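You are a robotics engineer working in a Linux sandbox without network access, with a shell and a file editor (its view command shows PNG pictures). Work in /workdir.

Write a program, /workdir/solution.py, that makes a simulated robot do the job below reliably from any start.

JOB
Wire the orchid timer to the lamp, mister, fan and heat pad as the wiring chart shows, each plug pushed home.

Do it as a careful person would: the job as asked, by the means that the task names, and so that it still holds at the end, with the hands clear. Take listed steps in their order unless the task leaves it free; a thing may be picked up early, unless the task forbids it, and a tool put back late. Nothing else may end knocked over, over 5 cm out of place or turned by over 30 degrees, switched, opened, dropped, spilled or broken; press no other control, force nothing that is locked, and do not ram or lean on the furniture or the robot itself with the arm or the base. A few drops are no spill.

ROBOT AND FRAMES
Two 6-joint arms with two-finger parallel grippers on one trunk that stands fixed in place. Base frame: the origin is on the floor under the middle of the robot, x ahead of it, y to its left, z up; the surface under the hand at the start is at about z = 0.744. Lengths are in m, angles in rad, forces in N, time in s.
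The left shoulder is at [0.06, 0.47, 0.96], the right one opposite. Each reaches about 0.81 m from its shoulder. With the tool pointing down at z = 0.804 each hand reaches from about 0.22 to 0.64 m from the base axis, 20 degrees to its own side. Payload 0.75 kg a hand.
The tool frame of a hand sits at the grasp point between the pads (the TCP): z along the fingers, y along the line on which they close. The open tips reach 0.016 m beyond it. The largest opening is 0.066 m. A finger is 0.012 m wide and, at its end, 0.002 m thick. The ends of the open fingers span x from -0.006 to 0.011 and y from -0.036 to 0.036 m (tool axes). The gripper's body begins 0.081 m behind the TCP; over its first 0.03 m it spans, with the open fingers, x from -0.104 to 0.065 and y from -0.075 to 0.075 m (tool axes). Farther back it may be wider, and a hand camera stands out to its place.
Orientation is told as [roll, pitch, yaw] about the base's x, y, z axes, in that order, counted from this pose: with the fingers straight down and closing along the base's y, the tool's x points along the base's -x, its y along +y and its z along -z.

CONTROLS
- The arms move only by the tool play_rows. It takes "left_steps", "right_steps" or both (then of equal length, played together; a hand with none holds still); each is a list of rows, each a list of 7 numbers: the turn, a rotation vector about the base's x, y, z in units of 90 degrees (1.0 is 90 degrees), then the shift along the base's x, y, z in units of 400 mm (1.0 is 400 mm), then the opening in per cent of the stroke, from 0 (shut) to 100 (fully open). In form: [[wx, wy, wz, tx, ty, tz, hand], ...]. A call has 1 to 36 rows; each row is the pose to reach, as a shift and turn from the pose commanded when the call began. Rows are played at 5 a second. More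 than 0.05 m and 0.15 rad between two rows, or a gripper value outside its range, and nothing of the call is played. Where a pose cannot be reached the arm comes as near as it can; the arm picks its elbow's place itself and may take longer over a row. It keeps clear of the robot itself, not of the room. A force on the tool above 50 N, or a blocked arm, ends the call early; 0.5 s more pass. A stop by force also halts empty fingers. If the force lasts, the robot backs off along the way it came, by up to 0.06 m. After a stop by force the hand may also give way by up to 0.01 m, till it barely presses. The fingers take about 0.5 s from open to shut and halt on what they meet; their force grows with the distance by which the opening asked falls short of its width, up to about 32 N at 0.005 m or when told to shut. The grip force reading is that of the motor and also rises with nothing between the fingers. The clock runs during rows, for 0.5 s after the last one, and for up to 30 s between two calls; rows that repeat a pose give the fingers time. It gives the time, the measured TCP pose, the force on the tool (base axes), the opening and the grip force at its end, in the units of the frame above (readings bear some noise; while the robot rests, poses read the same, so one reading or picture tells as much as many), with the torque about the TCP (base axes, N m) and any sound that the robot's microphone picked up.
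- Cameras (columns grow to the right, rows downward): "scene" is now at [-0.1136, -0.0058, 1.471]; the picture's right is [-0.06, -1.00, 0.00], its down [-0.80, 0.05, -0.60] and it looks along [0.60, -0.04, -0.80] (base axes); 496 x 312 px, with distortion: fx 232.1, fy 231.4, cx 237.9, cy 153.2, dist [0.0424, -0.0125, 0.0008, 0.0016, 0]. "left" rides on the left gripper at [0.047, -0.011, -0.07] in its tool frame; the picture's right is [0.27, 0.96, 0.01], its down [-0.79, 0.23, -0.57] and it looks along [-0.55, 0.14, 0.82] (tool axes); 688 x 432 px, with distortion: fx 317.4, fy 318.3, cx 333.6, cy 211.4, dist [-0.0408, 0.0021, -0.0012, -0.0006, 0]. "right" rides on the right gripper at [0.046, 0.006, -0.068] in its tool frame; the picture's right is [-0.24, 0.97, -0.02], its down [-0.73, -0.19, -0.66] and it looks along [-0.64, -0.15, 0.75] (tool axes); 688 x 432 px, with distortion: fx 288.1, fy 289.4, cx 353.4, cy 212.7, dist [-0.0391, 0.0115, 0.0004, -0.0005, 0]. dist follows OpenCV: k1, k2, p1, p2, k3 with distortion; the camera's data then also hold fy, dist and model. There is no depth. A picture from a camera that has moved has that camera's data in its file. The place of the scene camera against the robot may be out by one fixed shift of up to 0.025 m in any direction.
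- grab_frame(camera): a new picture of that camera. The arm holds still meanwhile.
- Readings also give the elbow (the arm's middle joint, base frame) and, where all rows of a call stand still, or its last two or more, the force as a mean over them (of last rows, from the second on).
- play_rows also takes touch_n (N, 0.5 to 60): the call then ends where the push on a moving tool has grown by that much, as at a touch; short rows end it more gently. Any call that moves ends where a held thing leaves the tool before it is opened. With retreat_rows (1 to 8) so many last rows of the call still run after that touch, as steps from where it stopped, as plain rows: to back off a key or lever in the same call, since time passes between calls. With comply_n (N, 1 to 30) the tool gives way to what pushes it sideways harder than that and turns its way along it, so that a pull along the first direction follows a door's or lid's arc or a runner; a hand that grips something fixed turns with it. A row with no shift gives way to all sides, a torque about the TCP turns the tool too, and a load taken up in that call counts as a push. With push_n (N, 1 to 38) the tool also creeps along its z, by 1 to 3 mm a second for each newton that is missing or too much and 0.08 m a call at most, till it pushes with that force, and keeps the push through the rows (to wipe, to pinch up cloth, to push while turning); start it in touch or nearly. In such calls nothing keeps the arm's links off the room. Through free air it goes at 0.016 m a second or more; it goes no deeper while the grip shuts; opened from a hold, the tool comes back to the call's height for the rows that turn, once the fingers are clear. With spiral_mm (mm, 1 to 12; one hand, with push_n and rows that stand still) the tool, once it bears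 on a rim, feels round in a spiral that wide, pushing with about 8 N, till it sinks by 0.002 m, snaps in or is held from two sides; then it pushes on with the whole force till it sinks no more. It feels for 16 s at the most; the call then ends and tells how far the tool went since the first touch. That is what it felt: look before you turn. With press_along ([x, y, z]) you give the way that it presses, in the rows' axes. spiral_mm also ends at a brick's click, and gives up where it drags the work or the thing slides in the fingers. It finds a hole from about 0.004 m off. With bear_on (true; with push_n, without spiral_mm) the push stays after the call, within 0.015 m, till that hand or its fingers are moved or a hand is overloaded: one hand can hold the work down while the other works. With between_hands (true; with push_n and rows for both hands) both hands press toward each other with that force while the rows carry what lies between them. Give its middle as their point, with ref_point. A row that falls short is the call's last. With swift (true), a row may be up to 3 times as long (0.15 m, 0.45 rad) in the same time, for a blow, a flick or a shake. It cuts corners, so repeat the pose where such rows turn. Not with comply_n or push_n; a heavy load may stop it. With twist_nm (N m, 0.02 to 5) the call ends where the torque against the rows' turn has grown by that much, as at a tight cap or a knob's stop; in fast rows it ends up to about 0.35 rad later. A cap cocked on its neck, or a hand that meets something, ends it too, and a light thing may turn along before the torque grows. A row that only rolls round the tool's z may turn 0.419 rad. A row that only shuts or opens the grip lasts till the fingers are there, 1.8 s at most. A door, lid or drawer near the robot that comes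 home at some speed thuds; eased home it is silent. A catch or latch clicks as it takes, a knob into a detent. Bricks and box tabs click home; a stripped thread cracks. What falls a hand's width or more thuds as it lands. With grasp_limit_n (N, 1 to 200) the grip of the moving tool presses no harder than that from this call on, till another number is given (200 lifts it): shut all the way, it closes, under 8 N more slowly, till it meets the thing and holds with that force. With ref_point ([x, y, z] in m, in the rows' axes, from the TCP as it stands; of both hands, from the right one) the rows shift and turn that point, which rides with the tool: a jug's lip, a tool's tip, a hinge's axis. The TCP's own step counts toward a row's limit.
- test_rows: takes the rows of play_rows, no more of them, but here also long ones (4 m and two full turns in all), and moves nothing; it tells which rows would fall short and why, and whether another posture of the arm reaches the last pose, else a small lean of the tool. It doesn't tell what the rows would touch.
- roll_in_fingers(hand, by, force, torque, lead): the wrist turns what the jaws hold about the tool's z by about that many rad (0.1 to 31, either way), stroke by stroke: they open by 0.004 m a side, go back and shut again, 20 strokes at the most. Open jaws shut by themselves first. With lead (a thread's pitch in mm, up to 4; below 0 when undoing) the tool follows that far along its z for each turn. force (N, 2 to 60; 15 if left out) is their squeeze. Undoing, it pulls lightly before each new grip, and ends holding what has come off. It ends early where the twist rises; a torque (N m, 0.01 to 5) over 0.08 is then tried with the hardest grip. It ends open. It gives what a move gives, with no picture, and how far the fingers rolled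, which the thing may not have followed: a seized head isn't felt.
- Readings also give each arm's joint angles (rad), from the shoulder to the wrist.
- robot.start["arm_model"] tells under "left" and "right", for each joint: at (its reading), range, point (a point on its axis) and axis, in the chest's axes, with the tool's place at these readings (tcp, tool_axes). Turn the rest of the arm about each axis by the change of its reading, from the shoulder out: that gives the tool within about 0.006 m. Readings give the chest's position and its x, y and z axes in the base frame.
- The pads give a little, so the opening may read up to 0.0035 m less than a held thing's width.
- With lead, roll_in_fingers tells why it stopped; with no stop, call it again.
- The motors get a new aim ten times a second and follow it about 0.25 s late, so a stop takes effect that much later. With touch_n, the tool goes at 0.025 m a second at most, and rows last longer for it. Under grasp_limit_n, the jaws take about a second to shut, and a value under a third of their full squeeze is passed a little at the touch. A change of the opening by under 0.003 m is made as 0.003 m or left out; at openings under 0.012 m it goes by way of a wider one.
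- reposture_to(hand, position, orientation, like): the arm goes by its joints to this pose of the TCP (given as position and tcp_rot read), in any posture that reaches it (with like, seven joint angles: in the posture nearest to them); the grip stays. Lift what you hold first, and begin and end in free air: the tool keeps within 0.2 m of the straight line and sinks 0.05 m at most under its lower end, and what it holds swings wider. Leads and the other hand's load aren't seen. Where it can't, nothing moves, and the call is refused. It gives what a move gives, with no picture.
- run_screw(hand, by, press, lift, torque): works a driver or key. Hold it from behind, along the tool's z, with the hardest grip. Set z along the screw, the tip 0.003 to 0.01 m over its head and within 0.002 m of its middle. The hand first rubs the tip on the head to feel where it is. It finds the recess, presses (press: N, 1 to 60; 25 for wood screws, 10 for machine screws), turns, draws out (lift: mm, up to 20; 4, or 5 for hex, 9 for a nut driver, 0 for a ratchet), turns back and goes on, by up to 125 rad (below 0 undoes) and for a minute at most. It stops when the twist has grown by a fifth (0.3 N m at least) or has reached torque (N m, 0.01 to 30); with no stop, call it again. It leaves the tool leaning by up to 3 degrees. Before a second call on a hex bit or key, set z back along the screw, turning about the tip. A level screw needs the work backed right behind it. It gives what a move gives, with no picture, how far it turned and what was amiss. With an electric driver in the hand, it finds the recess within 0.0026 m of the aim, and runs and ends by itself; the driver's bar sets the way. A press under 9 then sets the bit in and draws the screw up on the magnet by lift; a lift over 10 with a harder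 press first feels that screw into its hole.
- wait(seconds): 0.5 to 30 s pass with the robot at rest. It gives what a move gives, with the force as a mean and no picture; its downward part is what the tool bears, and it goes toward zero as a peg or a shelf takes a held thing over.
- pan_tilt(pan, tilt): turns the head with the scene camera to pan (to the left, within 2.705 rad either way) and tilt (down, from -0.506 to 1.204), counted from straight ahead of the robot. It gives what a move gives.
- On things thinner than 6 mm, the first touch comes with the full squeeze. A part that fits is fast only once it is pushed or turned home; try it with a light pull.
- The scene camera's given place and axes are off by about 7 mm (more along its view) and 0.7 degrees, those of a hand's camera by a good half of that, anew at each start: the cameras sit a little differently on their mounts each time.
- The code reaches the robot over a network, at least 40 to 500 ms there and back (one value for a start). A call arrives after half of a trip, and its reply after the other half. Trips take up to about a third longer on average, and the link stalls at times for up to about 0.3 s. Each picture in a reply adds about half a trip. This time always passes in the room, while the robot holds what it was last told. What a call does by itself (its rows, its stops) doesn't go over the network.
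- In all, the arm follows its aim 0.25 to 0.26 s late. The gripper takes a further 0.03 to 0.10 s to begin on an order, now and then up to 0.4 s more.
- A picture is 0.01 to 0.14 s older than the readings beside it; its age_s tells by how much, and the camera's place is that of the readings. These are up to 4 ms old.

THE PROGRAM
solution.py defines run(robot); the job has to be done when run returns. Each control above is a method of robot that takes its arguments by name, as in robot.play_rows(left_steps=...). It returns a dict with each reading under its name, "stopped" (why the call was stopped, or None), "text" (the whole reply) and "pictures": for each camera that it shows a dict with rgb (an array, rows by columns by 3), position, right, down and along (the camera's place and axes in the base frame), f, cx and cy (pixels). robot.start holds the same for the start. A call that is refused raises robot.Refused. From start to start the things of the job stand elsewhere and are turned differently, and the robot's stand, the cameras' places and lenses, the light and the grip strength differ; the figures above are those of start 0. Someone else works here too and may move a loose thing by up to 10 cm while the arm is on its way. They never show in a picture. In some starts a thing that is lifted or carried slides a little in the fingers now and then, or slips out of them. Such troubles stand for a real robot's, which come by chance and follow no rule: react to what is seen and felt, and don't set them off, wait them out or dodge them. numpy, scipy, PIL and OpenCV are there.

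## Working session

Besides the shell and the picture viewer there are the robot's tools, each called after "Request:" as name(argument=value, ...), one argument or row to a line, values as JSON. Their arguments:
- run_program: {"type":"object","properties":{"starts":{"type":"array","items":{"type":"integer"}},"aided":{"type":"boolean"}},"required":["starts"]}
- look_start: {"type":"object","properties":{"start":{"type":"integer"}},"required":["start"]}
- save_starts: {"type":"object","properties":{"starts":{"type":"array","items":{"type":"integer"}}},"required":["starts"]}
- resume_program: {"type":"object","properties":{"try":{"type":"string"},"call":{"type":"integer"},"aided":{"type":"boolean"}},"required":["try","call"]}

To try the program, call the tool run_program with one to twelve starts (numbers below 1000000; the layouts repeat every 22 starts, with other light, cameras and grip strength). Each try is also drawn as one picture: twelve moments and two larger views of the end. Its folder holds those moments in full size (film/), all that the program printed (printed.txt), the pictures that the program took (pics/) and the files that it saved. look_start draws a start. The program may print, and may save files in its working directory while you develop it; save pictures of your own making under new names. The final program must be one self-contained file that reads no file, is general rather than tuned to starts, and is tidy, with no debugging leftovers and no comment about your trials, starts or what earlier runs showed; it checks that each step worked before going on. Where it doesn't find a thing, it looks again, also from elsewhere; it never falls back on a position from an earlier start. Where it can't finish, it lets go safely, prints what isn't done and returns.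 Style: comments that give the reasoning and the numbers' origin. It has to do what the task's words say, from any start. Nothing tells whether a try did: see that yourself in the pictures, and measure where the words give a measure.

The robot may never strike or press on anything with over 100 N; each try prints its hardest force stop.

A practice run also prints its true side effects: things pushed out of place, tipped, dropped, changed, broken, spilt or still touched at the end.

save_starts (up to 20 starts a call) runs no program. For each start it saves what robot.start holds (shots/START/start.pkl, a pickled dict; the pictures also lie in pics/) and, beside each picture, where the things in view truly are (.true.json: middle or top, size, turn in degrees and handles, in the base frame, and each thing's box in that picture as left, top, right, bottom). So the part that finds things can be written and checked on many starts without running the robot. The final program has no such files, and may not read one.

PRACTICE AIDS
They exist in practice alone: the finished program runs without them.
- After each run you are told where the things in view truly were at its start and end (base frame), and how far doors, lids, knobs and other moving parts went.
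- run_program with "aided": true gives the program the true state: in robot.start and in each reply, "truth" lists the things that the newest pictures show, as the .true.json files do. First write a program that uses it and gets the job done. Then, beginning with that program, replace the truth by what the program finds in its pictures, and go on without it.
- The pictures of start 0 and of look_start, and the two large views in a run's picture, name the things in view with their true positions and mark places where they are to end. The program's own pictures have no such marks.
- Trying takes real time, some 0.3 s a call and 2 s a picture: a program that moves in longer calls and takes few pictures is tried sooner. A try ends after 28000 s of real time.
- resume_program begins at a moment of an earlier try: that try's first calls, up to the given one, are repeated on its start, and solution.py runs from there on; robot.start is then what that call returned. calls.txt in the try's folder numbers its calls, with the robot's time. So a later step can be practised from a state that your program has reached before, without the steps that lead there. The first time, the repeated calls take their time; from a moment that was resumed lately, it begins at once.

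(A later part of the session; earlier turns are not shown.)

View /workdir/view/a.png

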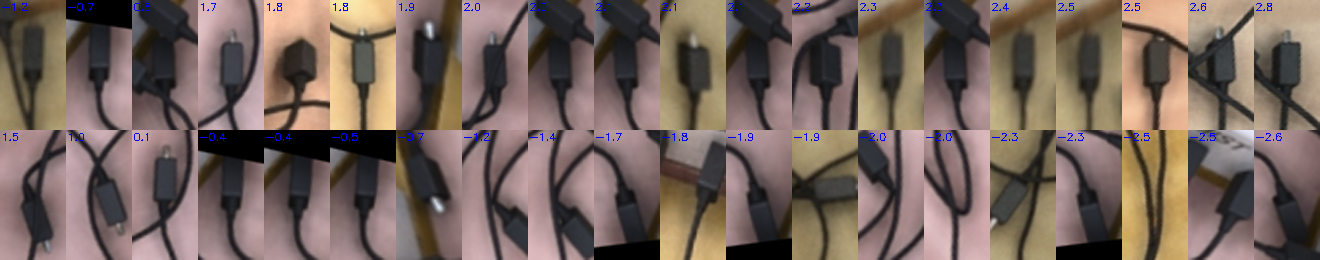

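```bash
cd /workdir && wc -l src/*.py && cat src/a_base.py
```

```text
  122 src/a_base.py
  277 src/b_arm.py
  219 src/c_board.py
   56 src/c_chart.py
  293 src/d_leads.py
  106 src/e_close.py
  214 src/f_plan.py
  360 src/g_job.py
 1647 total
"""Wires the orchid timer to its four units, as the wiring chart shows.

Lengths are in m, angles in rad and forces in N. The sizes of the board, the
plugs and the fingers are nominal ones, measured in calibrated pictures; where
things are is always taken from the cameras.
"""
import collections
import functools
import itertools

import cv2
import numpy as np
from scipy import ndimage, optimize, sparse
from scipy.sparse import csgraph
from scipy.spatial import cKDTree
from scipy.spatial.transform import Rotation

DEG = np.pi / 180
X, Y, Z = range(3)
UP = np.array([0.0, 0.0, 1.0])


class Trouble(Exception):
    """A step that could not be done; the text says why."""


# ---------------------------------------------------------------- geometry

TOOL_DOWN = np.diag([-1.0, 1.0, -1.0])  # the tool's axes at roll = pitch = yaw = 0


def turn(axis, angle):
    """Rotation matrices about one of the axes X, Y and Z, one for each angle."""
    i, j = (axis + 1) % 3, (axis + 2) % 3
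    matrix = np.zeros(np.shape(angle) + (3, 3))
    matrix[..., axis, axis] = 1
    matrix[..., i, i] = matrix[..., j, j] = np.cos(angle)
    matrix[..., j, i], matrix[..., i, j] = np.sin(angle), -np.sin(angle)
    return matrix


def apply(axes, local):
    """Vectors given in these axes, expressed in the frame that the axes are given in."""
    return np.einsum("...ij,...j->...i", axes, local)


def unapply(axes, vectors):
    return np.einsum("...ij,...i->...j", axes, vectors)


def wrap(angle):
    return (angle + np.pi) % (2 * np.pi) - np.pi


def length(vectors):
    return np.linalg.norm(vectors, axis=-1)


def grid(*axes):
    """Every combination of the given values, one to a row."""
    return np.stack(np.meshgrid(*axes, indexing="ij"), -1).reshape(-1, len(axes))


def hand_axes(heading, tilt=0.0, lean=0.0):
    """Tool axes with the fingers closing across the heading. With tilt the
    fingers point forward, with lean the wrist stands to their left."""
    return turn(Z, heading) @ turn(X, -lean) @ turn(Y, -tilt) @ TOOL_DOWN


class Picture:
    """An image together with the place and the lens of its camera."""

    def __init__(self, data):
        self.rgb = np.ascontiguousarray(data["rgb"], np.uint8)
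        # The brightest channel: low for black things, but not for coloured ones.
        self.value = self.rgb.max(2).astype(np.float32)
        self.position = np.array(data["position"], float)
        self.axes = np.array([data["right"], data["down"], data["along"]], float).T
        self.focal = np.array([data["f"], data.get("fy", data["f"])], float)
        self.centre = np.array([data["cx"], data["cy"]], float)
        self.dist = np.array(data.get("dist", np.zeros(5)), float)
        self.size = np.array(self.value.shape[::-1])
        self.joints = None  # of the arm that carries the camera, as read
        self.free_view = None  # each pixel's distance from that arm's fingers

    def pixels(self, local):
        """Pixels of points in the camera's axes. Points behind the camera or
        far off its axis, where the lens model folds back, land outside."""
        flat = np.clip(local[..., :2] / np.maximum(local[..., 2:], 1e-4), -1.9, 1.9)
        x, y = flat[..., 0], flat[..., 1]
        k1, k2, p1, p2, _ = self.dist
        r2 = np.minimum(x * x + y * y, 3.5)
        radial = 1 + k1 * r2 + k2 * r2 * r2
        return self.centre + self.focal * np.stack(
            [x * radial + 2 * p1 * x * y + p2 * (r2 + 2 * x * x),
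             y * radial + 2 * p2 * x * y + p1 * (r2 + 2 * y * y)], -1)

    def project(self, points):
        return self.pixels((points - self.position) @ self.axes)

    def inside(self, pixels, margin=0):
        return np.all((pixels >= margin) & (pixels <= self.size - 1 - margin), -1)


def sample(image, pixels):
    """Bilinear values of a one-channel image at (column, row) places."""
    return ndimage.map_coordinates(image, [pixels[..., 1], pixels[..., 0]], order=1, mode="nearest")


def blur(image, sigma):
    return cv2.GaussianBlur(image.astype(np.float32), (0, 0), sigma)


def find_edges(image, pixels, normals, reach):
    """Where the image goes from dark to bright along each normal, within reach
    pixels, and by how much it brightens there."""
    steps = np.arange(-reach, reach + 0.1, 0.25)
    profiles = sample(image, pixels[:, None] + normals[:, None] * steps[:, None])
    weight = np.maximum(np.diff(profiles), 0) ** 3 + 1e-9
    offsets = weight @ (steps[1:] - 0.125) / weight.sum(1)
    return pixels + normals * offsets[:, None], profiles[:, -1] - profiles[:, 0]
```

```bash
cd /workdir && cat src/b_arm.py
```

```text
# ---------------------------------------------------------------- the arms

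# Link lengths, and the crank of the upper arm, as the robot's arm model gives them.
UPPER_ARM, FOREARM, HAND, CRANK = 0.3059, 0.300, 0.1997, 0.196
FULL_OPENING = 0.066
# The box round the gripper's body that the task gives, the camera's front, and the open finger tips.
BODY_CORNERS = np.vstack([grid([-0.104, 0.065], [-0.075, 0.075], [-0.081, -0.111]), grid([0.07], [-0.035, 0.035], [-0.06])])
HAND_CORNERS = np.vstack([BODY_CORNERS, grid([0], [-0.036, 0.036], [0.016])])
# Each joint's stiffness in N m / rad, from the way the readings trail the commands under a load.
STIFFNESS = np.array([70.0, 290.0, 280.0, 75.0, 135.0, 30.0])


def comfortable(joints):
    """Within the joints' ranges, and well away from a straight elbow and a
    straight wrist, where the arm no longer follows its rows."""
    return np.all((joints > [-0.9, -1.0, 0.7, -2.0, 0.27, -2.9]) & (joints < [1.9, 1.15, 2.85, 2.0, 2.1, 2.9]), -1)


def finger_outline(opening, reach):
    """For each finger, five points of the tool frame along which the hand's
    camera sees its outline: down the outer edge, across the tip, and up the front edge."""
    back, front = np.array([0.0087, opening / 2, 0.0153]), np.array([-0.0011, opening / 2, 0.0154])
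    outer = back + [0, 0.0024, 0]
    finger = np.array([outer + reach * np.array([0.203, 0.428, -1]), outer, back,
                       front, front + reach * np.array([-0.352, 0.095, -1])])
    return np.array([finger, finger * [1, -1, 1]])


def hand_clearance(position, axes, opening, points):
    """How far the nearest of these points is from the hand, for each of its poses.
    The hand is taken as three convex pieces, and the gap between the fingers as solid."""
    x, y, z = np.moveaxis((points - position[..., None, :]) @ axes, -1, 0)
    height, aside = 0.016 - z, abs(y)
    fingers = [-height, -0.081 - z, 0.92 * (aside - opening / 2 - 0.0024 - 0.428 * height),
               0.94 * (-0.0015 - 0.352 * height - x), 0.98 * (x - 0.010 - 0.203 * height)]
    body = [z + 0.055, -0.22 - z, aside - 0.075, -0.035 - x, x - 0.07]
    bracket = [z + 0.081, -0.16 - z, aside - 0.025, -0.104 - x, x]
    return np.min([np.max(piece, 0) for piece in (fingers, body, bracket)], (0, -1), initial=1.0)


class Arm:
    """One arm with its gripper and camera. Joints are as read; poses are true
    ones, that is, corrected by the calibration."""

    def __init__(self, robot, name):
        self.robot, self.name = robot, name
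        self.side = 1 if name == "left" else -1
        self.shoulder = np.array([0.06, 0.47 * self.side, 0.96])
        self.errors = np.zeros(18)  # six joint offsets, the camera's shift and turn, and the shoulder's
        self.camera_shift = np.zeros(3)
        self.trim = np.zeros((2, 6))  # what the leads were found to lack, for joints that fall and that rise
        self.sense = np.zeros(6)  # the way each joint last moved
        # High up at the arm's own side, out of the other arm's way and of the scene camera's view.
        self.rest = self.inverse(np.array([0.25, 0.44 * self.side, 1.07]), hand_axes(0.0))
        self.take(robot.start)
        self.aim = self.joints
        self.opening = self.width
        self.lens = Picture(robot.start["pictures"][name])
        position, axes = self.forward(self.joints)
        self.mount_position = (self.lens.position - position) @ axes
        self.mount_axes = axes.T @ self.lens.axes
        self.free_view = self.finger_distance(FULL_OPENING)

    # Kinematics: these take single postures or whole arrays of them.

    def forward(self, joints):
        q = np.moveaxis(joints, -1, 0)
        waist = turn(Z, -self.side * q[0])
        upper, fore = waist @ turn(Y, q[1] + CRANK), waist @ turn(Y, q[1] + q[2])
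        axes = fore @ turn(Z, -self.side * q[3]) @ turn(Y, q[4]) @ turn(Z, -self.side * q[5])
        return self.shoulder + UPPER_ARM * upper[..., Z] + FOREARM * fore[..., Z] + HAND * axes[..., Z], axes

    def inverse(self, position, axes):
        """Joints with the elbow up; a pose out of reach comes out with the elbow straight."""
        x, y, z = np.moveaxis(position - HAND * axes[..., Z] - self.shoulder, -1, 0)
        span = np.clip(np.sqrt(x * x + y * y + z * z), 0.05, UPPER_ARM + FOREARM - 1e-6)
        waist, slope = np.arctan2(y, x), np.arctan2(np.hypot(x, y), z)
        upper = slope - np.arccos((UPPER_ARM ** 2 + span ** 2 - FOREARM ** 2) / (2 * UPPER_ARM * span))
        fore = slope + np.arccos((FOREARM ** 2 + span ** 2 - UPPER_ARM ** 2) / (2 * FOREARM * span))
        wrist = turn(Y, -fore) @ turn(Z, -waist) @ axes
        return np.stack([-self.side * waist, upper - CRANK, fore - upper + CRANK,
                         -self.side * np.arctan2(wrist[..., Y, Z], wrist[..., X, Z]),
                         np.arctan2(length(wrist[..., :2, Z]), wrist[..., Z, Z]),
                         -self.side * np.arctan2(wrist[..., Z, Y], -wrist[..., Z, X])], -1)

    def joints_for(self, position, axes):
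        slant = Rotation.from_rotvec(self.errors[15:]).as_matrix()
        return self.inverse(self.shoulder + (position - self.shoulder - self.errors[12:15]) @ slant, slant.T @ axes) - self.errors[:6]

    def pose(self, joints=None, errors=None):
        errors = self.errors if errors is None else errors
        position, axes = self.forward((self.joints if joints is None else joints) + errors[:6])
        slant = Rotation.from_rotvec(errors[15:]).as_matrix()
        return self.shoulder + errors[12:15] + (position - self.shoulder) @ slant.T, slant @ axes

    def point(self, local, joints=None):
        """Where a point of the tool frame is."""
        position, axes = self.pose(joints)
        return position + apply(axes, local)

    def bend(self, local, force):
        """How far the aims must lead the joints for a point of the tool to press with this force."""
        slopes = (self.point(local, self.joints + 1e-5 * np.eye(6)) - self.point(local)) / 1e-5
        return slopes @ force / STIFFNESS

    # The camera.

    def camera_pose(self, joints, errors=None):
        errors = self.errors if errors is None else errors
        position, axes = self.pose(joints, errors)
        # The turn is about the finger tips, so it leaves them in place in the picture.
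        tips, slant = np.array([0.004, 0, 0.010]), Rotation.from_rotvec(errors[9:12]).as_matrix()
        mount = tips + slant @ (self.mount_position + errors[6:9] - tips)
        return position + axes @ mount, axes @ slant @ self.mount_axes

    def would_see(self, joints, points, errors=None):
        position, axes = self.camera_pose(joints, errors)
        return self.lens.pixels(unapply(axes, points - position))

    def tool_pixels(self, local):
        """Where points of the tool frame show in the hand's pictures."""
        return self.lens.pixels((local - self.mount_position - self.camera_shift) @ self.mount_axes)

    def place(self, picture):
        """Gives the picture its camera's true pose, by the present calibration."""
        picture.position, picture.axes = self.camera_pose(picture.joints)
        return picture

    def look(self):
        picture = Picture(self.robot.grab_frame(camera=self.name)["pictures"][self.name])
        axes = picture.axes @ self.mount_axes.T
        picture.joints = self.inverse(picture.position - axes @ self.mount_position, axes)
        picture.free_view = self.finger_distance(self.width)
        picture.call = LOG[0]  #DEV
        return self.place(picture)

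    def finger_distance(self, opening):
        """For each pixel, how far it is from the fingers and the picture's rim."""
        free = np.zeros(self.lens.value.shape, np.uint8)
        free[1:-1, 1:-1] = 1
        for sign, *outlines in zip((1, -1), *(finger_outline(opening, reach) for reach in (0.03, 0.06, 0.08))):
            pixels = self.tool_pixels(np.vstack(outlines + [[0, 0.07 * sign, -0.075]]))
            cv2.fillConvexPoly(free, cv2.convexHull(pixels.astype(np.int32)), 0)
        return cv2.distanceTransform(free, cv2.DIST_L2, 5)

    def unmasked(self, pixels, margin):
        return sample(self.free_view, pixels) > margin

    def find_fingers(self, pictures):
        """Measures the camera's shift on its bracket by the outline of the open
        fingers, the only thing that stays sharp in the mean of different views."""
        image = blur(np.mean([picture.value for picture in pictures], 0), 0.7)
        self.camera_shift = np.zeros(3)
        outline = finger_outline(FULL_OPENING, 0.03)
        starts, ends = outline[:, (0, 2, 3), None], outline[:, (1, 3, 4), None]
        points = starts + np.linspace(0.15, 0.85, 10)[:, None] * (ends - starts)
        along = self.tool_pixels(points + 0.01 * (ends - starts)) - self.tool_pixels(points)
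        along[1] *= -1
        normals = (along[..., ::-1] * [-1, 1] / length(along)[..., None]).reshape(-1, 2)
        points = points.reshape(-1, 3)
        across = np.arange(-0.009, 0.0091, 0.0008)
        shifts = grid(across, across, np.arange(-0.012, 0.0121, 0.003)) @ self.mount_axes.T
        pixels = self.tool_pixels(points - shifts[:, None])
        contrast = np.log((sample(image, pixels + 3 * normals) + 10) / (sample(image, pixels - 3 * normals) + 10))
        fit = np.r_[1000 * shifts[np.minimum(contrast, 0.8).mean(1).argmax()], 0]
        for _ in range(3):
            edges = find_edges(image, self.tool_pixels(points - fit[:3] / 1000), normals, 4)[0]
            # The fourth unknown is how many pixels glare eats off every dark edge.
            fit = optimize.least_squares(
                lambda f: ((self.tool_pixels(points - f[:3] / 1000) - edges) * normals).sum(1) - f[3],
                fit, loss="cauchy", f_scale=0.5).x
        self.camera_shift = fit[:3] / 1000
        self.glare = fit[3]
        self.free_view = self.finger_distance(FULL_OPENING)
        # The leads catch more light than the fingers do.
        self.black = 1.5 * np.median(pictures[0].rgb[self.free_view == 0], 0)

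    def darkness(self, picture, distance):
        """For each pixel, how far it is from the colour of its surroundings toward
        black: 0 on the table, 1 on a lead. Patches over 5 cm wide count as surroundings."""
        span = int(0.025 * picture.focal[0] / distance) * 2 + 1
        ground = cv2.morphologyEx(blur(picture.rgb, 1), cv2.MORPH_CLOSE, np.ones((span, span), np.uint8))
        depth = np.maximum(ground - self.black, 0)
        return ((ground - picture.rgb) * depth).sum(2) / ((depth * depth).sum(2) + 500)

    # Motion.

    def take(self, reply):
        axes = Rotation.from_euler("xyz", reply[self.name + "_tcp_rot"]).as_matrix() @ TOOL_DOWN
        self.joints = self.inverse(np.array(reply[self.name + "_position"]), axes)
        self.force = np.array(reply[self.name + "_ft_force"])
        self.width = reply[self.name + "_width"]

    def play(self, aims):
        """Plays joint aims as rows, and returns the reply."""
        position, axes = self.forward(self.aim)
        positions, all_axes = self.forward(np.array(aims))
        rows = np.c_[Rotation.from_matrix(all_axes @ axes.T).as_rotvec() / (np.pi / 2), (positions - position) / 0.4,
                     np.full(len(aims), min(100.0, 100 * self.opening / FULL_OPENING))]
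        try:
            reply = self.robot.play_rows(**{self.name + "_steps": rows.tolist()})
        except self.robot.Refused as refusal:
            raise Trouble(f"a move of the {self.name} arm was refused: {refusal}") from refusal
        self.take(reply)
        self.aim = self.joints if reply["stopped"] else aims[-1]
        return reply

    def lead(self, joints, sense):
        """By how much the aim must lead joints that move in this sense: by their sag
        and their friction. At shoulder and elbow both grow with the weight's lever."""
        position, axes = self.forward(joints)
        hand = length((position - 0.12 * axes[:, Z] - self.shoulder)[:2])
        elbow = UPPER_ARM * np.sin(joints[1] + CRANK)
        lever = np.array([0, 0.6 * hand + 0.4 * elbow, hand - elbow, 0, 0, 0])
        friction = [0.0027, 0.0039, 0.0024, 0.0025, 0.003, 0.0015] + lever * [0, 0.030, 0.0185, 0, 0, 0]
        trim = (self.trim[0] * (1 - sense) + self.trim[1] * (1 + sense)) / 2
        return lever * [0, -0.054, -0.027, 0, 0, 0] + sense * friction + trim

    def anchor(self):
        """Rows count from the commanded pose, which is unknown at the start.
        A posture call sets it to a known one."""
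        self.aim = self.joints + self.lead(self.joints, 0)
        position, axes = self.forward(self.aim)
        self.take(self.robot.reposture_to(
            hand=self.name, position=position.tolist(), like=np.insert(self.aim, 2, 0).tolist(),
            orientation=Rotation.from_matrix(axes @ TOOL_DOWN).as_euler("xyz").tolist()))

    def path(self, origin, goal, speed):
        """Joints for each row of an eased move. The tool goes straight and turns as
        it would if the joints moved evenly, which keeps the wrist from straightening."""
        start, end = self.forward(origin)[0], self.forward(goal)[0]
        for count in itertools.count(2):
            share = np.linspace(0, 1, count + 1)[:, None]
            share = share * share * (3 - 2 * share)
            even = origin + share * (goal - origin)
            straight = self.inverse(start + share * (end - start), self.forward(even)[1])
            path = straight if np.all(comfortable(straight) >= comfortable(even)) else even
            positions, axes = self.forward(path)
            turns = Rotation.from_matrix(axes[1:] @ axes[:-1].transpose(0, 2, 1)).magnitude()
            if length(np.diff(positions, axis=0)).max() < 0.2 * speed and turns.max() < 0.12 and abs(np.diff(path, axis=0)).max() < 0.2:
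                return path

    def aim_for(self, before, joints):
        """The aim that takes the joints on from one posture to the next."""
        self.sense = np.clip(self.sense + (joints - before) / 0.0008, -1, 1)
        return joints + self.lead(joints, self.sense)

    def go(self, goal, speed=0.16):
        path = self.path(self.joints, goal, speed)
        aims = [self.aim_for(before, joints) for before, joints in zip(path, path[1:])]
        for first in range(0, len(aims), 36):
            reply = self.play(aims[first:first + 36])
            if reply["stopped"]:
                raise Trouble(f"the {self.name} arm was stopped: {reply['stopped']}")
        MOVES.append((self.name, path[0], goal, self.sense, self.aim, self.joints, len(aims), LOG[0]))  #DEV

    def move(self, position, axes, speed=0.16):
        self.go(self.joints_for(position, axes), speed)

    def settle(self, position, axes, tolerance):
        """Moves gently to a pose in free air, and again while the readings miss it."""
        goal = self.joints_for(position, axes)
        for _ in range(5):
            self.go(goal, 0.06)
            self.trim += 0.3 * np.clip(goal - self.joints, -0.006, 0.006) * [self.sense == -1, self.sense == 1]
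            if length(self.pose()[0] - position) < tolerance:
                break

    def grip(self, opening):
        self.opening = opening
        self.play([self.aim] * 3)


MOVES = []  #DEV
NOTES = []  #DEV
def note(kind, **k): NOTES.append((LOG[0], kind, k))  #DEV
```

```bash
cd /workdir && cat src/c_board.py src/c_chart.py
```

```text
# ---------------------------------------------------------------- the board

# The board's frame: the origin lies amid the timer's four ports, x runs into
# the ports, y to the left along their row, and z up.
PORTS = grid([0], [0.32, 0.185, 0.057, 0.019, -0.019, -0.057, -0.185, -0.32], [0])
TIMER_PORTS = (2, 3, 4, 5)
UNIT_PORTS = (0, 1, 6, 7)
PORT_HEIGHT = 0.0355  # over the table
TABLE_GUESS = 0.74  # the task's figure, good to about a centimetre


class Board:
    """The board that carries the timer and the units: its pose, the timer's size
    against the nominal one, and how far the outer units' faces are set back."""

    def __init__(self, x, y, z, heading, scale=1.0, setback=0.002):
        self.values = np.array([x, y, z, heading, scale, setback])
        self.origin, self.heading, self.axes = self.values[:3], heading, turn(Z, heading)
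        self.scale, self.ports = scale, PORTS.copy()
        self.ports[TIMER_PORTS, Y] *= scale
        self.ports[(0, -1), X] = setback

    def to_base(self, points):
        return self.origin + np.asarray(points) @ self.axes.T

    def to_board(self, points):
        return (points - self.origin) @ self.axes

    def well_clear(self, position, axes):
        """Whether the whole hand is well above the leads, and either short of the
        units or higher than the lamp, the tallest of them (0.225 over the ports)."""
        corners = self.to_board(position[..., None, :] + apply(axes[..., None, :, :], HAND_CORNERS))
        lowest = corners[..., Z].min(-1)
        return (lowest > 0.05) & ((corners[..., X].max(-1) < -0.02) | (lowest > 0.255))


def find_board(picture):
    """The board's rough pose from the scene camera, or None. It is where five
    white housings stand on a coloured base with the green panel in the middle:
    white is richer in blue than any wood, and only the panel is more green than red."""
    sides = np.r_[grid(PORTS[UNIT_PORTS, 1], [-0.025, -0.012, 0.012, 0.025]).sum(1), -0.07, -0.038, 0, 0.038, 0.07]
    white = grid([0], sides, [-0.010, 0.006])
    gaps = np.outer([-1, 1], [0.100, 0.115, 0.130, 0.240, 0.252, 0.265]).ravel()
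    base = np.vstack([grid([-0.012], sides, [-0.022]), grid([0, 0.015], gaps, [-0.018])])
    panel = grid([0.02, 0.042, 0.064], np.linspace(-0.066, 0.066, 7), [0.031])
    red, green, blue = np.log(blur(picture.rgb, 0.8) + 10).transpose(2, 0, 1)

    def cues(shifts, heading):
        def mean(image, points):
            return sample(image, picture.project(shifts[:, None] + points @ turn(Z, heading).T)).mean(1)
        return np.array([mean(blue, white) - mean(blue, base), mean(green - red, panel) - mean(green - red, white)])

    def best(shifts, headings):
        found = np.array([cues(shifts, heading) for heading in headings])
        score = np.prod(np.maximum(found, 0), 1)
        i, j = np.unravel_index(score.argmax(), score.shape)
        return shifts[j], headings[i], found[i, :, j]

    everywhere = grid(np.arange(0.38, 0.75, 0.012), np.arange(-0.3, 0.3, 0.012), [TABLE_GUESS + PORT_HEIGHT])
    origin, heading, _ = best(everywhere, np.arange(-30, 31, 2.5) * DEG)
    near = np.arange(-0.012, 0.0121, 0.002)
    origin, heading, found = best(origin + grid(near, near, [0]), heading + np.arange(-2.5, 2.6, 0.5) * DEG)
    return Board(*origin, heading) if found.min() > 0.07 else None


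def hole_candidates(picture, board):
    """Dark spots of a port's size (6.5 mm) on a plain, bright ground, as points
    of the plane of the housings' faces, in the board's frame."""
    ups, sides = np.arange(-0.12, 0.12, 0.001), np.arange(-0.42, 0.42, 0.001)
    plane = grid([0], sides, ups).reshape(len(sides), len(ups), 3)
    pixels = picture.project(board.to_base(plane))
    face = blur(sample(picture.value, pixels), 1.0)
    level = np.log(face + 5)
    around = np.arange(0, 360, 20) * DEG
    ring = np.array([np.roll(level, (round(7.5 * np.cos(a)), round(7.5 * np.sin(a))), (0, 1)) for a in around])
    score = ring.min(0) - level - np.ptp(ring, axis=0)
    peaks = (score > 0.1) & (score == ndimage.maximum_filter(score, 9)) & picture.inside(pixels, 8)
    window = grid(range(-6, 7), range(-6, 7))
    window = window[length(window) < 6.2]
    spots = []
    for peak in np.argwhere(peaks[9:-9, 9:-9]) + 9:
        cells = tuple((peak + window).T)
        weight = np.maximum(0.7 * face[cells].max() + 0.3 * face[cells].min() - face[cells], 0)
        spots.append(weight @ plane[cells] / weight.sum())
    return np.reshape(spots, (-1, 3))


def match_timer(spots):
    """The timer's ports among the spots, known by being four in an even row of
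    about the right pitch and direction. Returns {port: spot}."""
    best_miss, best = 0.003, {}
    for first, last in itertools.permutations(spots, 2):
        if length(first - last - (PORTS[TIMER_PORTS[0]] - PORTS[TIMER_PORTS[-1]])) < 0.035:
            miss = length(np.linspace(first, last, 4)[:, None] - spots)
            if miss.min(1).max() < best_miss and abs(first + last)[Y] < 0.2:
                best_miss, best = miss.min(1).max(), dict(zip(TIMER_PORTS, spots[miss.argmin(1)]))
    return best


def match_nearest(spots, ports, slack):
    """For each port, the nearest spot within slack of where it should be."""
    return {port: min(spots, key=lambda spot: length(spot - place)) for port, place in enumerate(ports)
            if np.any(length(spots - place) < slack)}


class Calibration:
    """Fits the board's pose and the errors of both arms to all sightings of the
    ports. An arm's true pose is that of its read joints plus fixed offsets, and
    its shoulder and its camera sit a little off the places that are given for them."""

    # Spreads before any sighting, after the task's account of the errors: the
    # wrist joints are the ones that are degrees off. The camera's shift is
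    # already known from where the fingers show in its pictures.
    BOARD_SPREAD = np.array([0.03, 0.03, 0.01, 0.05, 0.04, 0.002])
    ARM_SPREAD = np.r_[0.03, 0.01, 0.01, np.repeat([0.06, 0.0005, 0.005, 0.004, 0.004], 3)]
    PIXEL_SPREAD = 0.3

    def __init__(self, board, arms):
        self.board, self.arms = board, arms
        self.rough = board.values
        self.sightings = {arm: [] for arm in arms}

    def fit(self, arm, pictures):
        """Calibrates the arm from these pictures, first by the timer's ports,
        then by all. Returns in how many of the pictures ports were found."""
        for slack in (None, 0.015, 0.004):
            self.sightings[arm], used = [], 0
            for picture in pictures:
                spots = hole_candidates(arm.place(picture), self.board)
                found = match_nearest(spots, self.board.ports, slack) if slack else match_timer(spots)
                self.sightings[arm] += [(picture.joints, port, picture.project(self.board.to_base(spot)))
                                        for port, spot in found.items()]
                used += len(found) >= 2
            if not used:
                break
            self.solve()
        return used

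    def misfit(self, arm, board, errors):
        if not self.sightings[arm]:
            return np.zeros((0, 2))
        joints, ports, pixels = map(np.array, zip(*self.sightings[arm]))
        return arm.would_see(joints, board.to_base(board.ports[ports]), errors) - pixels

    def solve(self):
        spread = np.r_[self.BOARD_SPREAD, self.ARM_SPREAD, self.ARM_SPREAD]
        prior = np.concatenate([self.rough] + [np.r_[np.zeros(6), arm.camera_shift, np.zeros(9)] for arm in self.arms])

        def unpack(scaled):
            values = prior + spread * scaled
            return Board(*values[:6]), values[6:].reshape(2, -1)

        def residuals(scaled):
            board, errors = unpack(scaled)
            miss = np.vstack([self.misfit(arm, board, e) for arm, e in zip(self.arms, errors)]) / self.PIXEL_SPREAD
            # Large misses count by their root, so that a stray spot does little harm.
            return np.r_[scaled, (miss / (1 + (miss / 2) ** 2) ** 0.25).ravel()]

        now = np.concatenate([self.board.values] + [arm.errors for arm in self.arms])
        self.board, errors = unpack(optimize.least_squares(residuals, (now - prior) / spread, method="lm").x)
        for arm, e in zip(self.arms, errors):
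            arm.errors = e

    def telling_views(self, arm, taken, count):
        """Postures, as read, whose views of the ports would add most to the
        postures taken so far (they raise the determinant of the fit's information most)."""
        board = self.board
        options = grid(np.array([-40, -15, 15, 40]) * DEG + board.heading, np.array([-5, 12, 30]) * DEG,
                       np.array([-10, 12, 32]) * DEG * arm.side, [0.2, 0.27, 0.34],
                       np.array([0, 0.07, 0.14, 0.21]) * arm.side, [-0.45, -0.15])
        axes = hand_axes(*options[:, :3].T)
        camera_axes = axes @ arm.mount_axes
        ray = camera_axes[..., 2] + options[:, 5:] * camera_axes[..., 1]
        target = board.origin + options[:, 4:5] * board.axes[:, 1]
        position = target - options[:, 3:4] * ray / length(ray)[:, None] - axes @ arm.mount_position
        joints = arm.joints_for(position, axes)
        joints = np.vstack([joints[board.well_clear(position, axes) & comfortable(joints)]] + taken)

        def pixels(change):
            moved = Board(*(board.values + change[:6]))
            return arm.would_see(joints[:, None], moved.to_base(moved.ports), arm.errors + change[6:])

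        spread = np.r_[self.BOARD_SPREAD, self.ARM_SPREAD]
        plain = pixels(0 * spread)
        sight = PORTS - board.to_board(arm.camera_pose(joints)[0])[:, None]
        # A port is usable if it is clear of the fingers and at least 3 pixels across its narrow way.
        narrow = 0.0065 * arm.lens.focal[0] * sight[..., X] / length(sight) ** 2
        usable = arm.unmasked(plain, 15 if self.sightings[arm] else 30) & (narrow > 3)
        slopes = np.stack([(pixels(0.01 * change) - plain) / 0.01 for change in np.diag(spread)], -1)
        gains = np.einsum("np,npki,npkj->nij", usable / self.PIXEL_SPREAD ** 2, slopes, slopes)
        open_options = np.flatnonzero(usable[:len(joints) - len(taken), TIMER_PORTS].all(1) if not self.sightings[arm]
                                      else usable[:len(joints) - len(taken)].sum(1) >= 2)
        known = np.eye(len(spread)) + gains[len(joints) - len(taken):].sum(0)
        chosen = []
        while len(chosen) < count and len(open_options):
            best = open_options[np.linalg.slogdet(known + gains[open_options])[1].argmax()]
            open_options = open_options[open_options != best]
            known += gains[best]
            chosen.append(joints[best])
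        return chosen


def board_solids(board):
    """Points, 8 mm apart, on those sides of the board and its units that a hand may meet."""
    def span(low, high):
        return np.linspace(low, high, int((high - low) / 0.008) + 2)

    def ring(radius):
        return radius * turn(Z, span(0, 2 * np.pi * radius) / radius)[..., X]

    parts = [grid([-0.006], span(-0.37, 0.37), [-0.033, -0.021])]
    for middle, half in [(0, 0.083)] + [(side, 0.036) for side in PORTS[UNIT_PORTS, Y]]:
        parts.append(grid([0], span(middle - half, middle + half), [-0.005, 0.012, 0.032]))
    parts += [ring(0.042) + centre for centre in grid([0.05], [0.25, 0.29], [0.16, 0.19, 0.22])]  # the lamp's head, however bent
    parts += [grid([0.05], [0.32], span(0.03, 0.22)),  # its stem
              ring(0.03) + [0.04, 0.185, 0.07], ring(0.03) + [0.04, 0.185, 0.105], ring(0.008) + [0.04, 0.185, 0.125],  # the mister
              ring(0.045)[:, ::-1] + [0.04, -0.185, 0.075]]  # the fan
    return board.to_base(np.vstack(parts))

# ---------------------------------------------------------------- the chart

def chart_view(arm, board):
    """The posture that has the place behind the timer, where the chart stands, farthest from the fingers."""
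    options = grid(np.arange(-45, 46, 7.5) * DEG + board.heading, np.arange(20, 61, 5) * DEG, np.arange(-30, 31, 15) * DEG,
                   [-0.2, -0.12], np.array([0, 0.08, 0.16]) * arm.side, [0.26, 0.32])
    axes, position = hand_axes(*options[:, :3].T), board.to_base(options[:, 3:])
    joints = arm.joints_for(position, axes)
    joints = joints[comfortable(joints) & board.well_clear(position, axes)]
    diagram = board.to_base(grid([0.23], np.linspace(-0.22, 0.22, 9), [-0.03, 0.11]))
    return joints[sample(arm.free_view, arm.would_see(joints[:, None], diagram)).min(1).argmax()]


def read_chart(picture, board):
    """The pairs of ports, as (timer's, unit's), that the chart joins, or None if
    it is not legible. The chart has a dot for each port, in the ports' own order;
    a line runs down from one dot, across, and up to the other."""
    # Straighten the card, which leans back by 20 degrees, at 2 mm a pixel.
    ups, sides = np.meshgrid(np.arange(0.28, -0.04, -0.002), np.arange(0.36, -0.36, -0.002), indexing="ij")
    card = board.to_base(np.dstack([0.2 + 0.35 * ups, sides, 0.94 * ups - PORT_HEIGHT]))
    red = blur(sample(picture.rgb[..., 0].astype(np.float32), picture.project(card)), 0.6)
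    ink = 1 - (red + 5) / (np.minimum(cv2.morphologyEx(red, cv2.MORPH_CLOSE, np.ones((11, 11), np.uint8)),
                                      cv2.medianBlur(red.astype(np.uint8), 19)) + 5)
    blots, lines = blur(ndimage.minimum_filter(ink, 3), 1), ndimage.maximum_filter(ink, 3)

    # The dots: eight blots in a row, each with a line below it and blank paper between the lines.
    spacing = np.array([-1, -0.70, -0.365, -0.12, 0.12, 0.365, 0.70, 1])
    peaks = np.argwhere((blots == ndimage.maximum_filter(blots, 7)) & (blots > 0.1))[:, ::-1]
    first, last = peaks[grid(range(len(peaks)), range(len(peaks))).T.astype(int)]
    likely = np.all(abs(last - first - [185, 0]) < [60, 25], 1)
    if not likely.any():
        return None
    shares = (spacing + np.outer(np.linspace(-0.06, 0.06, 9), 1 - spacing ** 2) + 1) / 2
    rows = (first[likely, None, None] + shares[..., None] * (last - first)[likely, None, None]).reshape(-1, 8, 2)
    fit = 2 * sample(blots, rows).mean(1)
    between = np.hstack([rows[:, :-1] + share * np.diff(rows, axis=1) for share in (0.3, 0.7)])
    fit += np.mean([np.minimum(sample(lines, rows + [0, below]), 0.3) for below in (12, 18)], (0, 2))
    fit -= np.max([sample(lines, between + [0, below]) for below in (13, 16, 19)], 0).mean(1)
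    dots = rows[fit.argmax()]

    def joined(a, b):
        """The ink on the faintest stretch of the best such line between two dots."""
        depth, slant_a, slant_b, sag = grid(range(17, 75), *[np.linspace(-0.12, 0.12, 5)] * 2, [-2, 0, 2]).T
        corners = np.broadcast_arrays(a, a + np.c_[slant_a * depth, depth], b + np.c_[slant_b * depth, depth + sag], b)
        return np.min([np.percentile(sample(lines, np.linspace(start, end, 24)), 10, axis=0)
                       for start, end in zip(corners, corners[1:])], 0).max()

    table = np.array([[joined(dots[timer], dots[unit]) for unit in UNIT_PORTS] for timer in TIMER_PORTS])
    timers, units = optimize.linear_sum_assignment(-table)
    faintest = table[timers, units].min()
    table[timers, units] = 0
    if faintest < max(0.08, 1.7 * table.max()):
        return None
    return [(TIMER_PORTS[timer], UNIT_PORTS[unit]) for timer, unit in zip(timers, units)]
```

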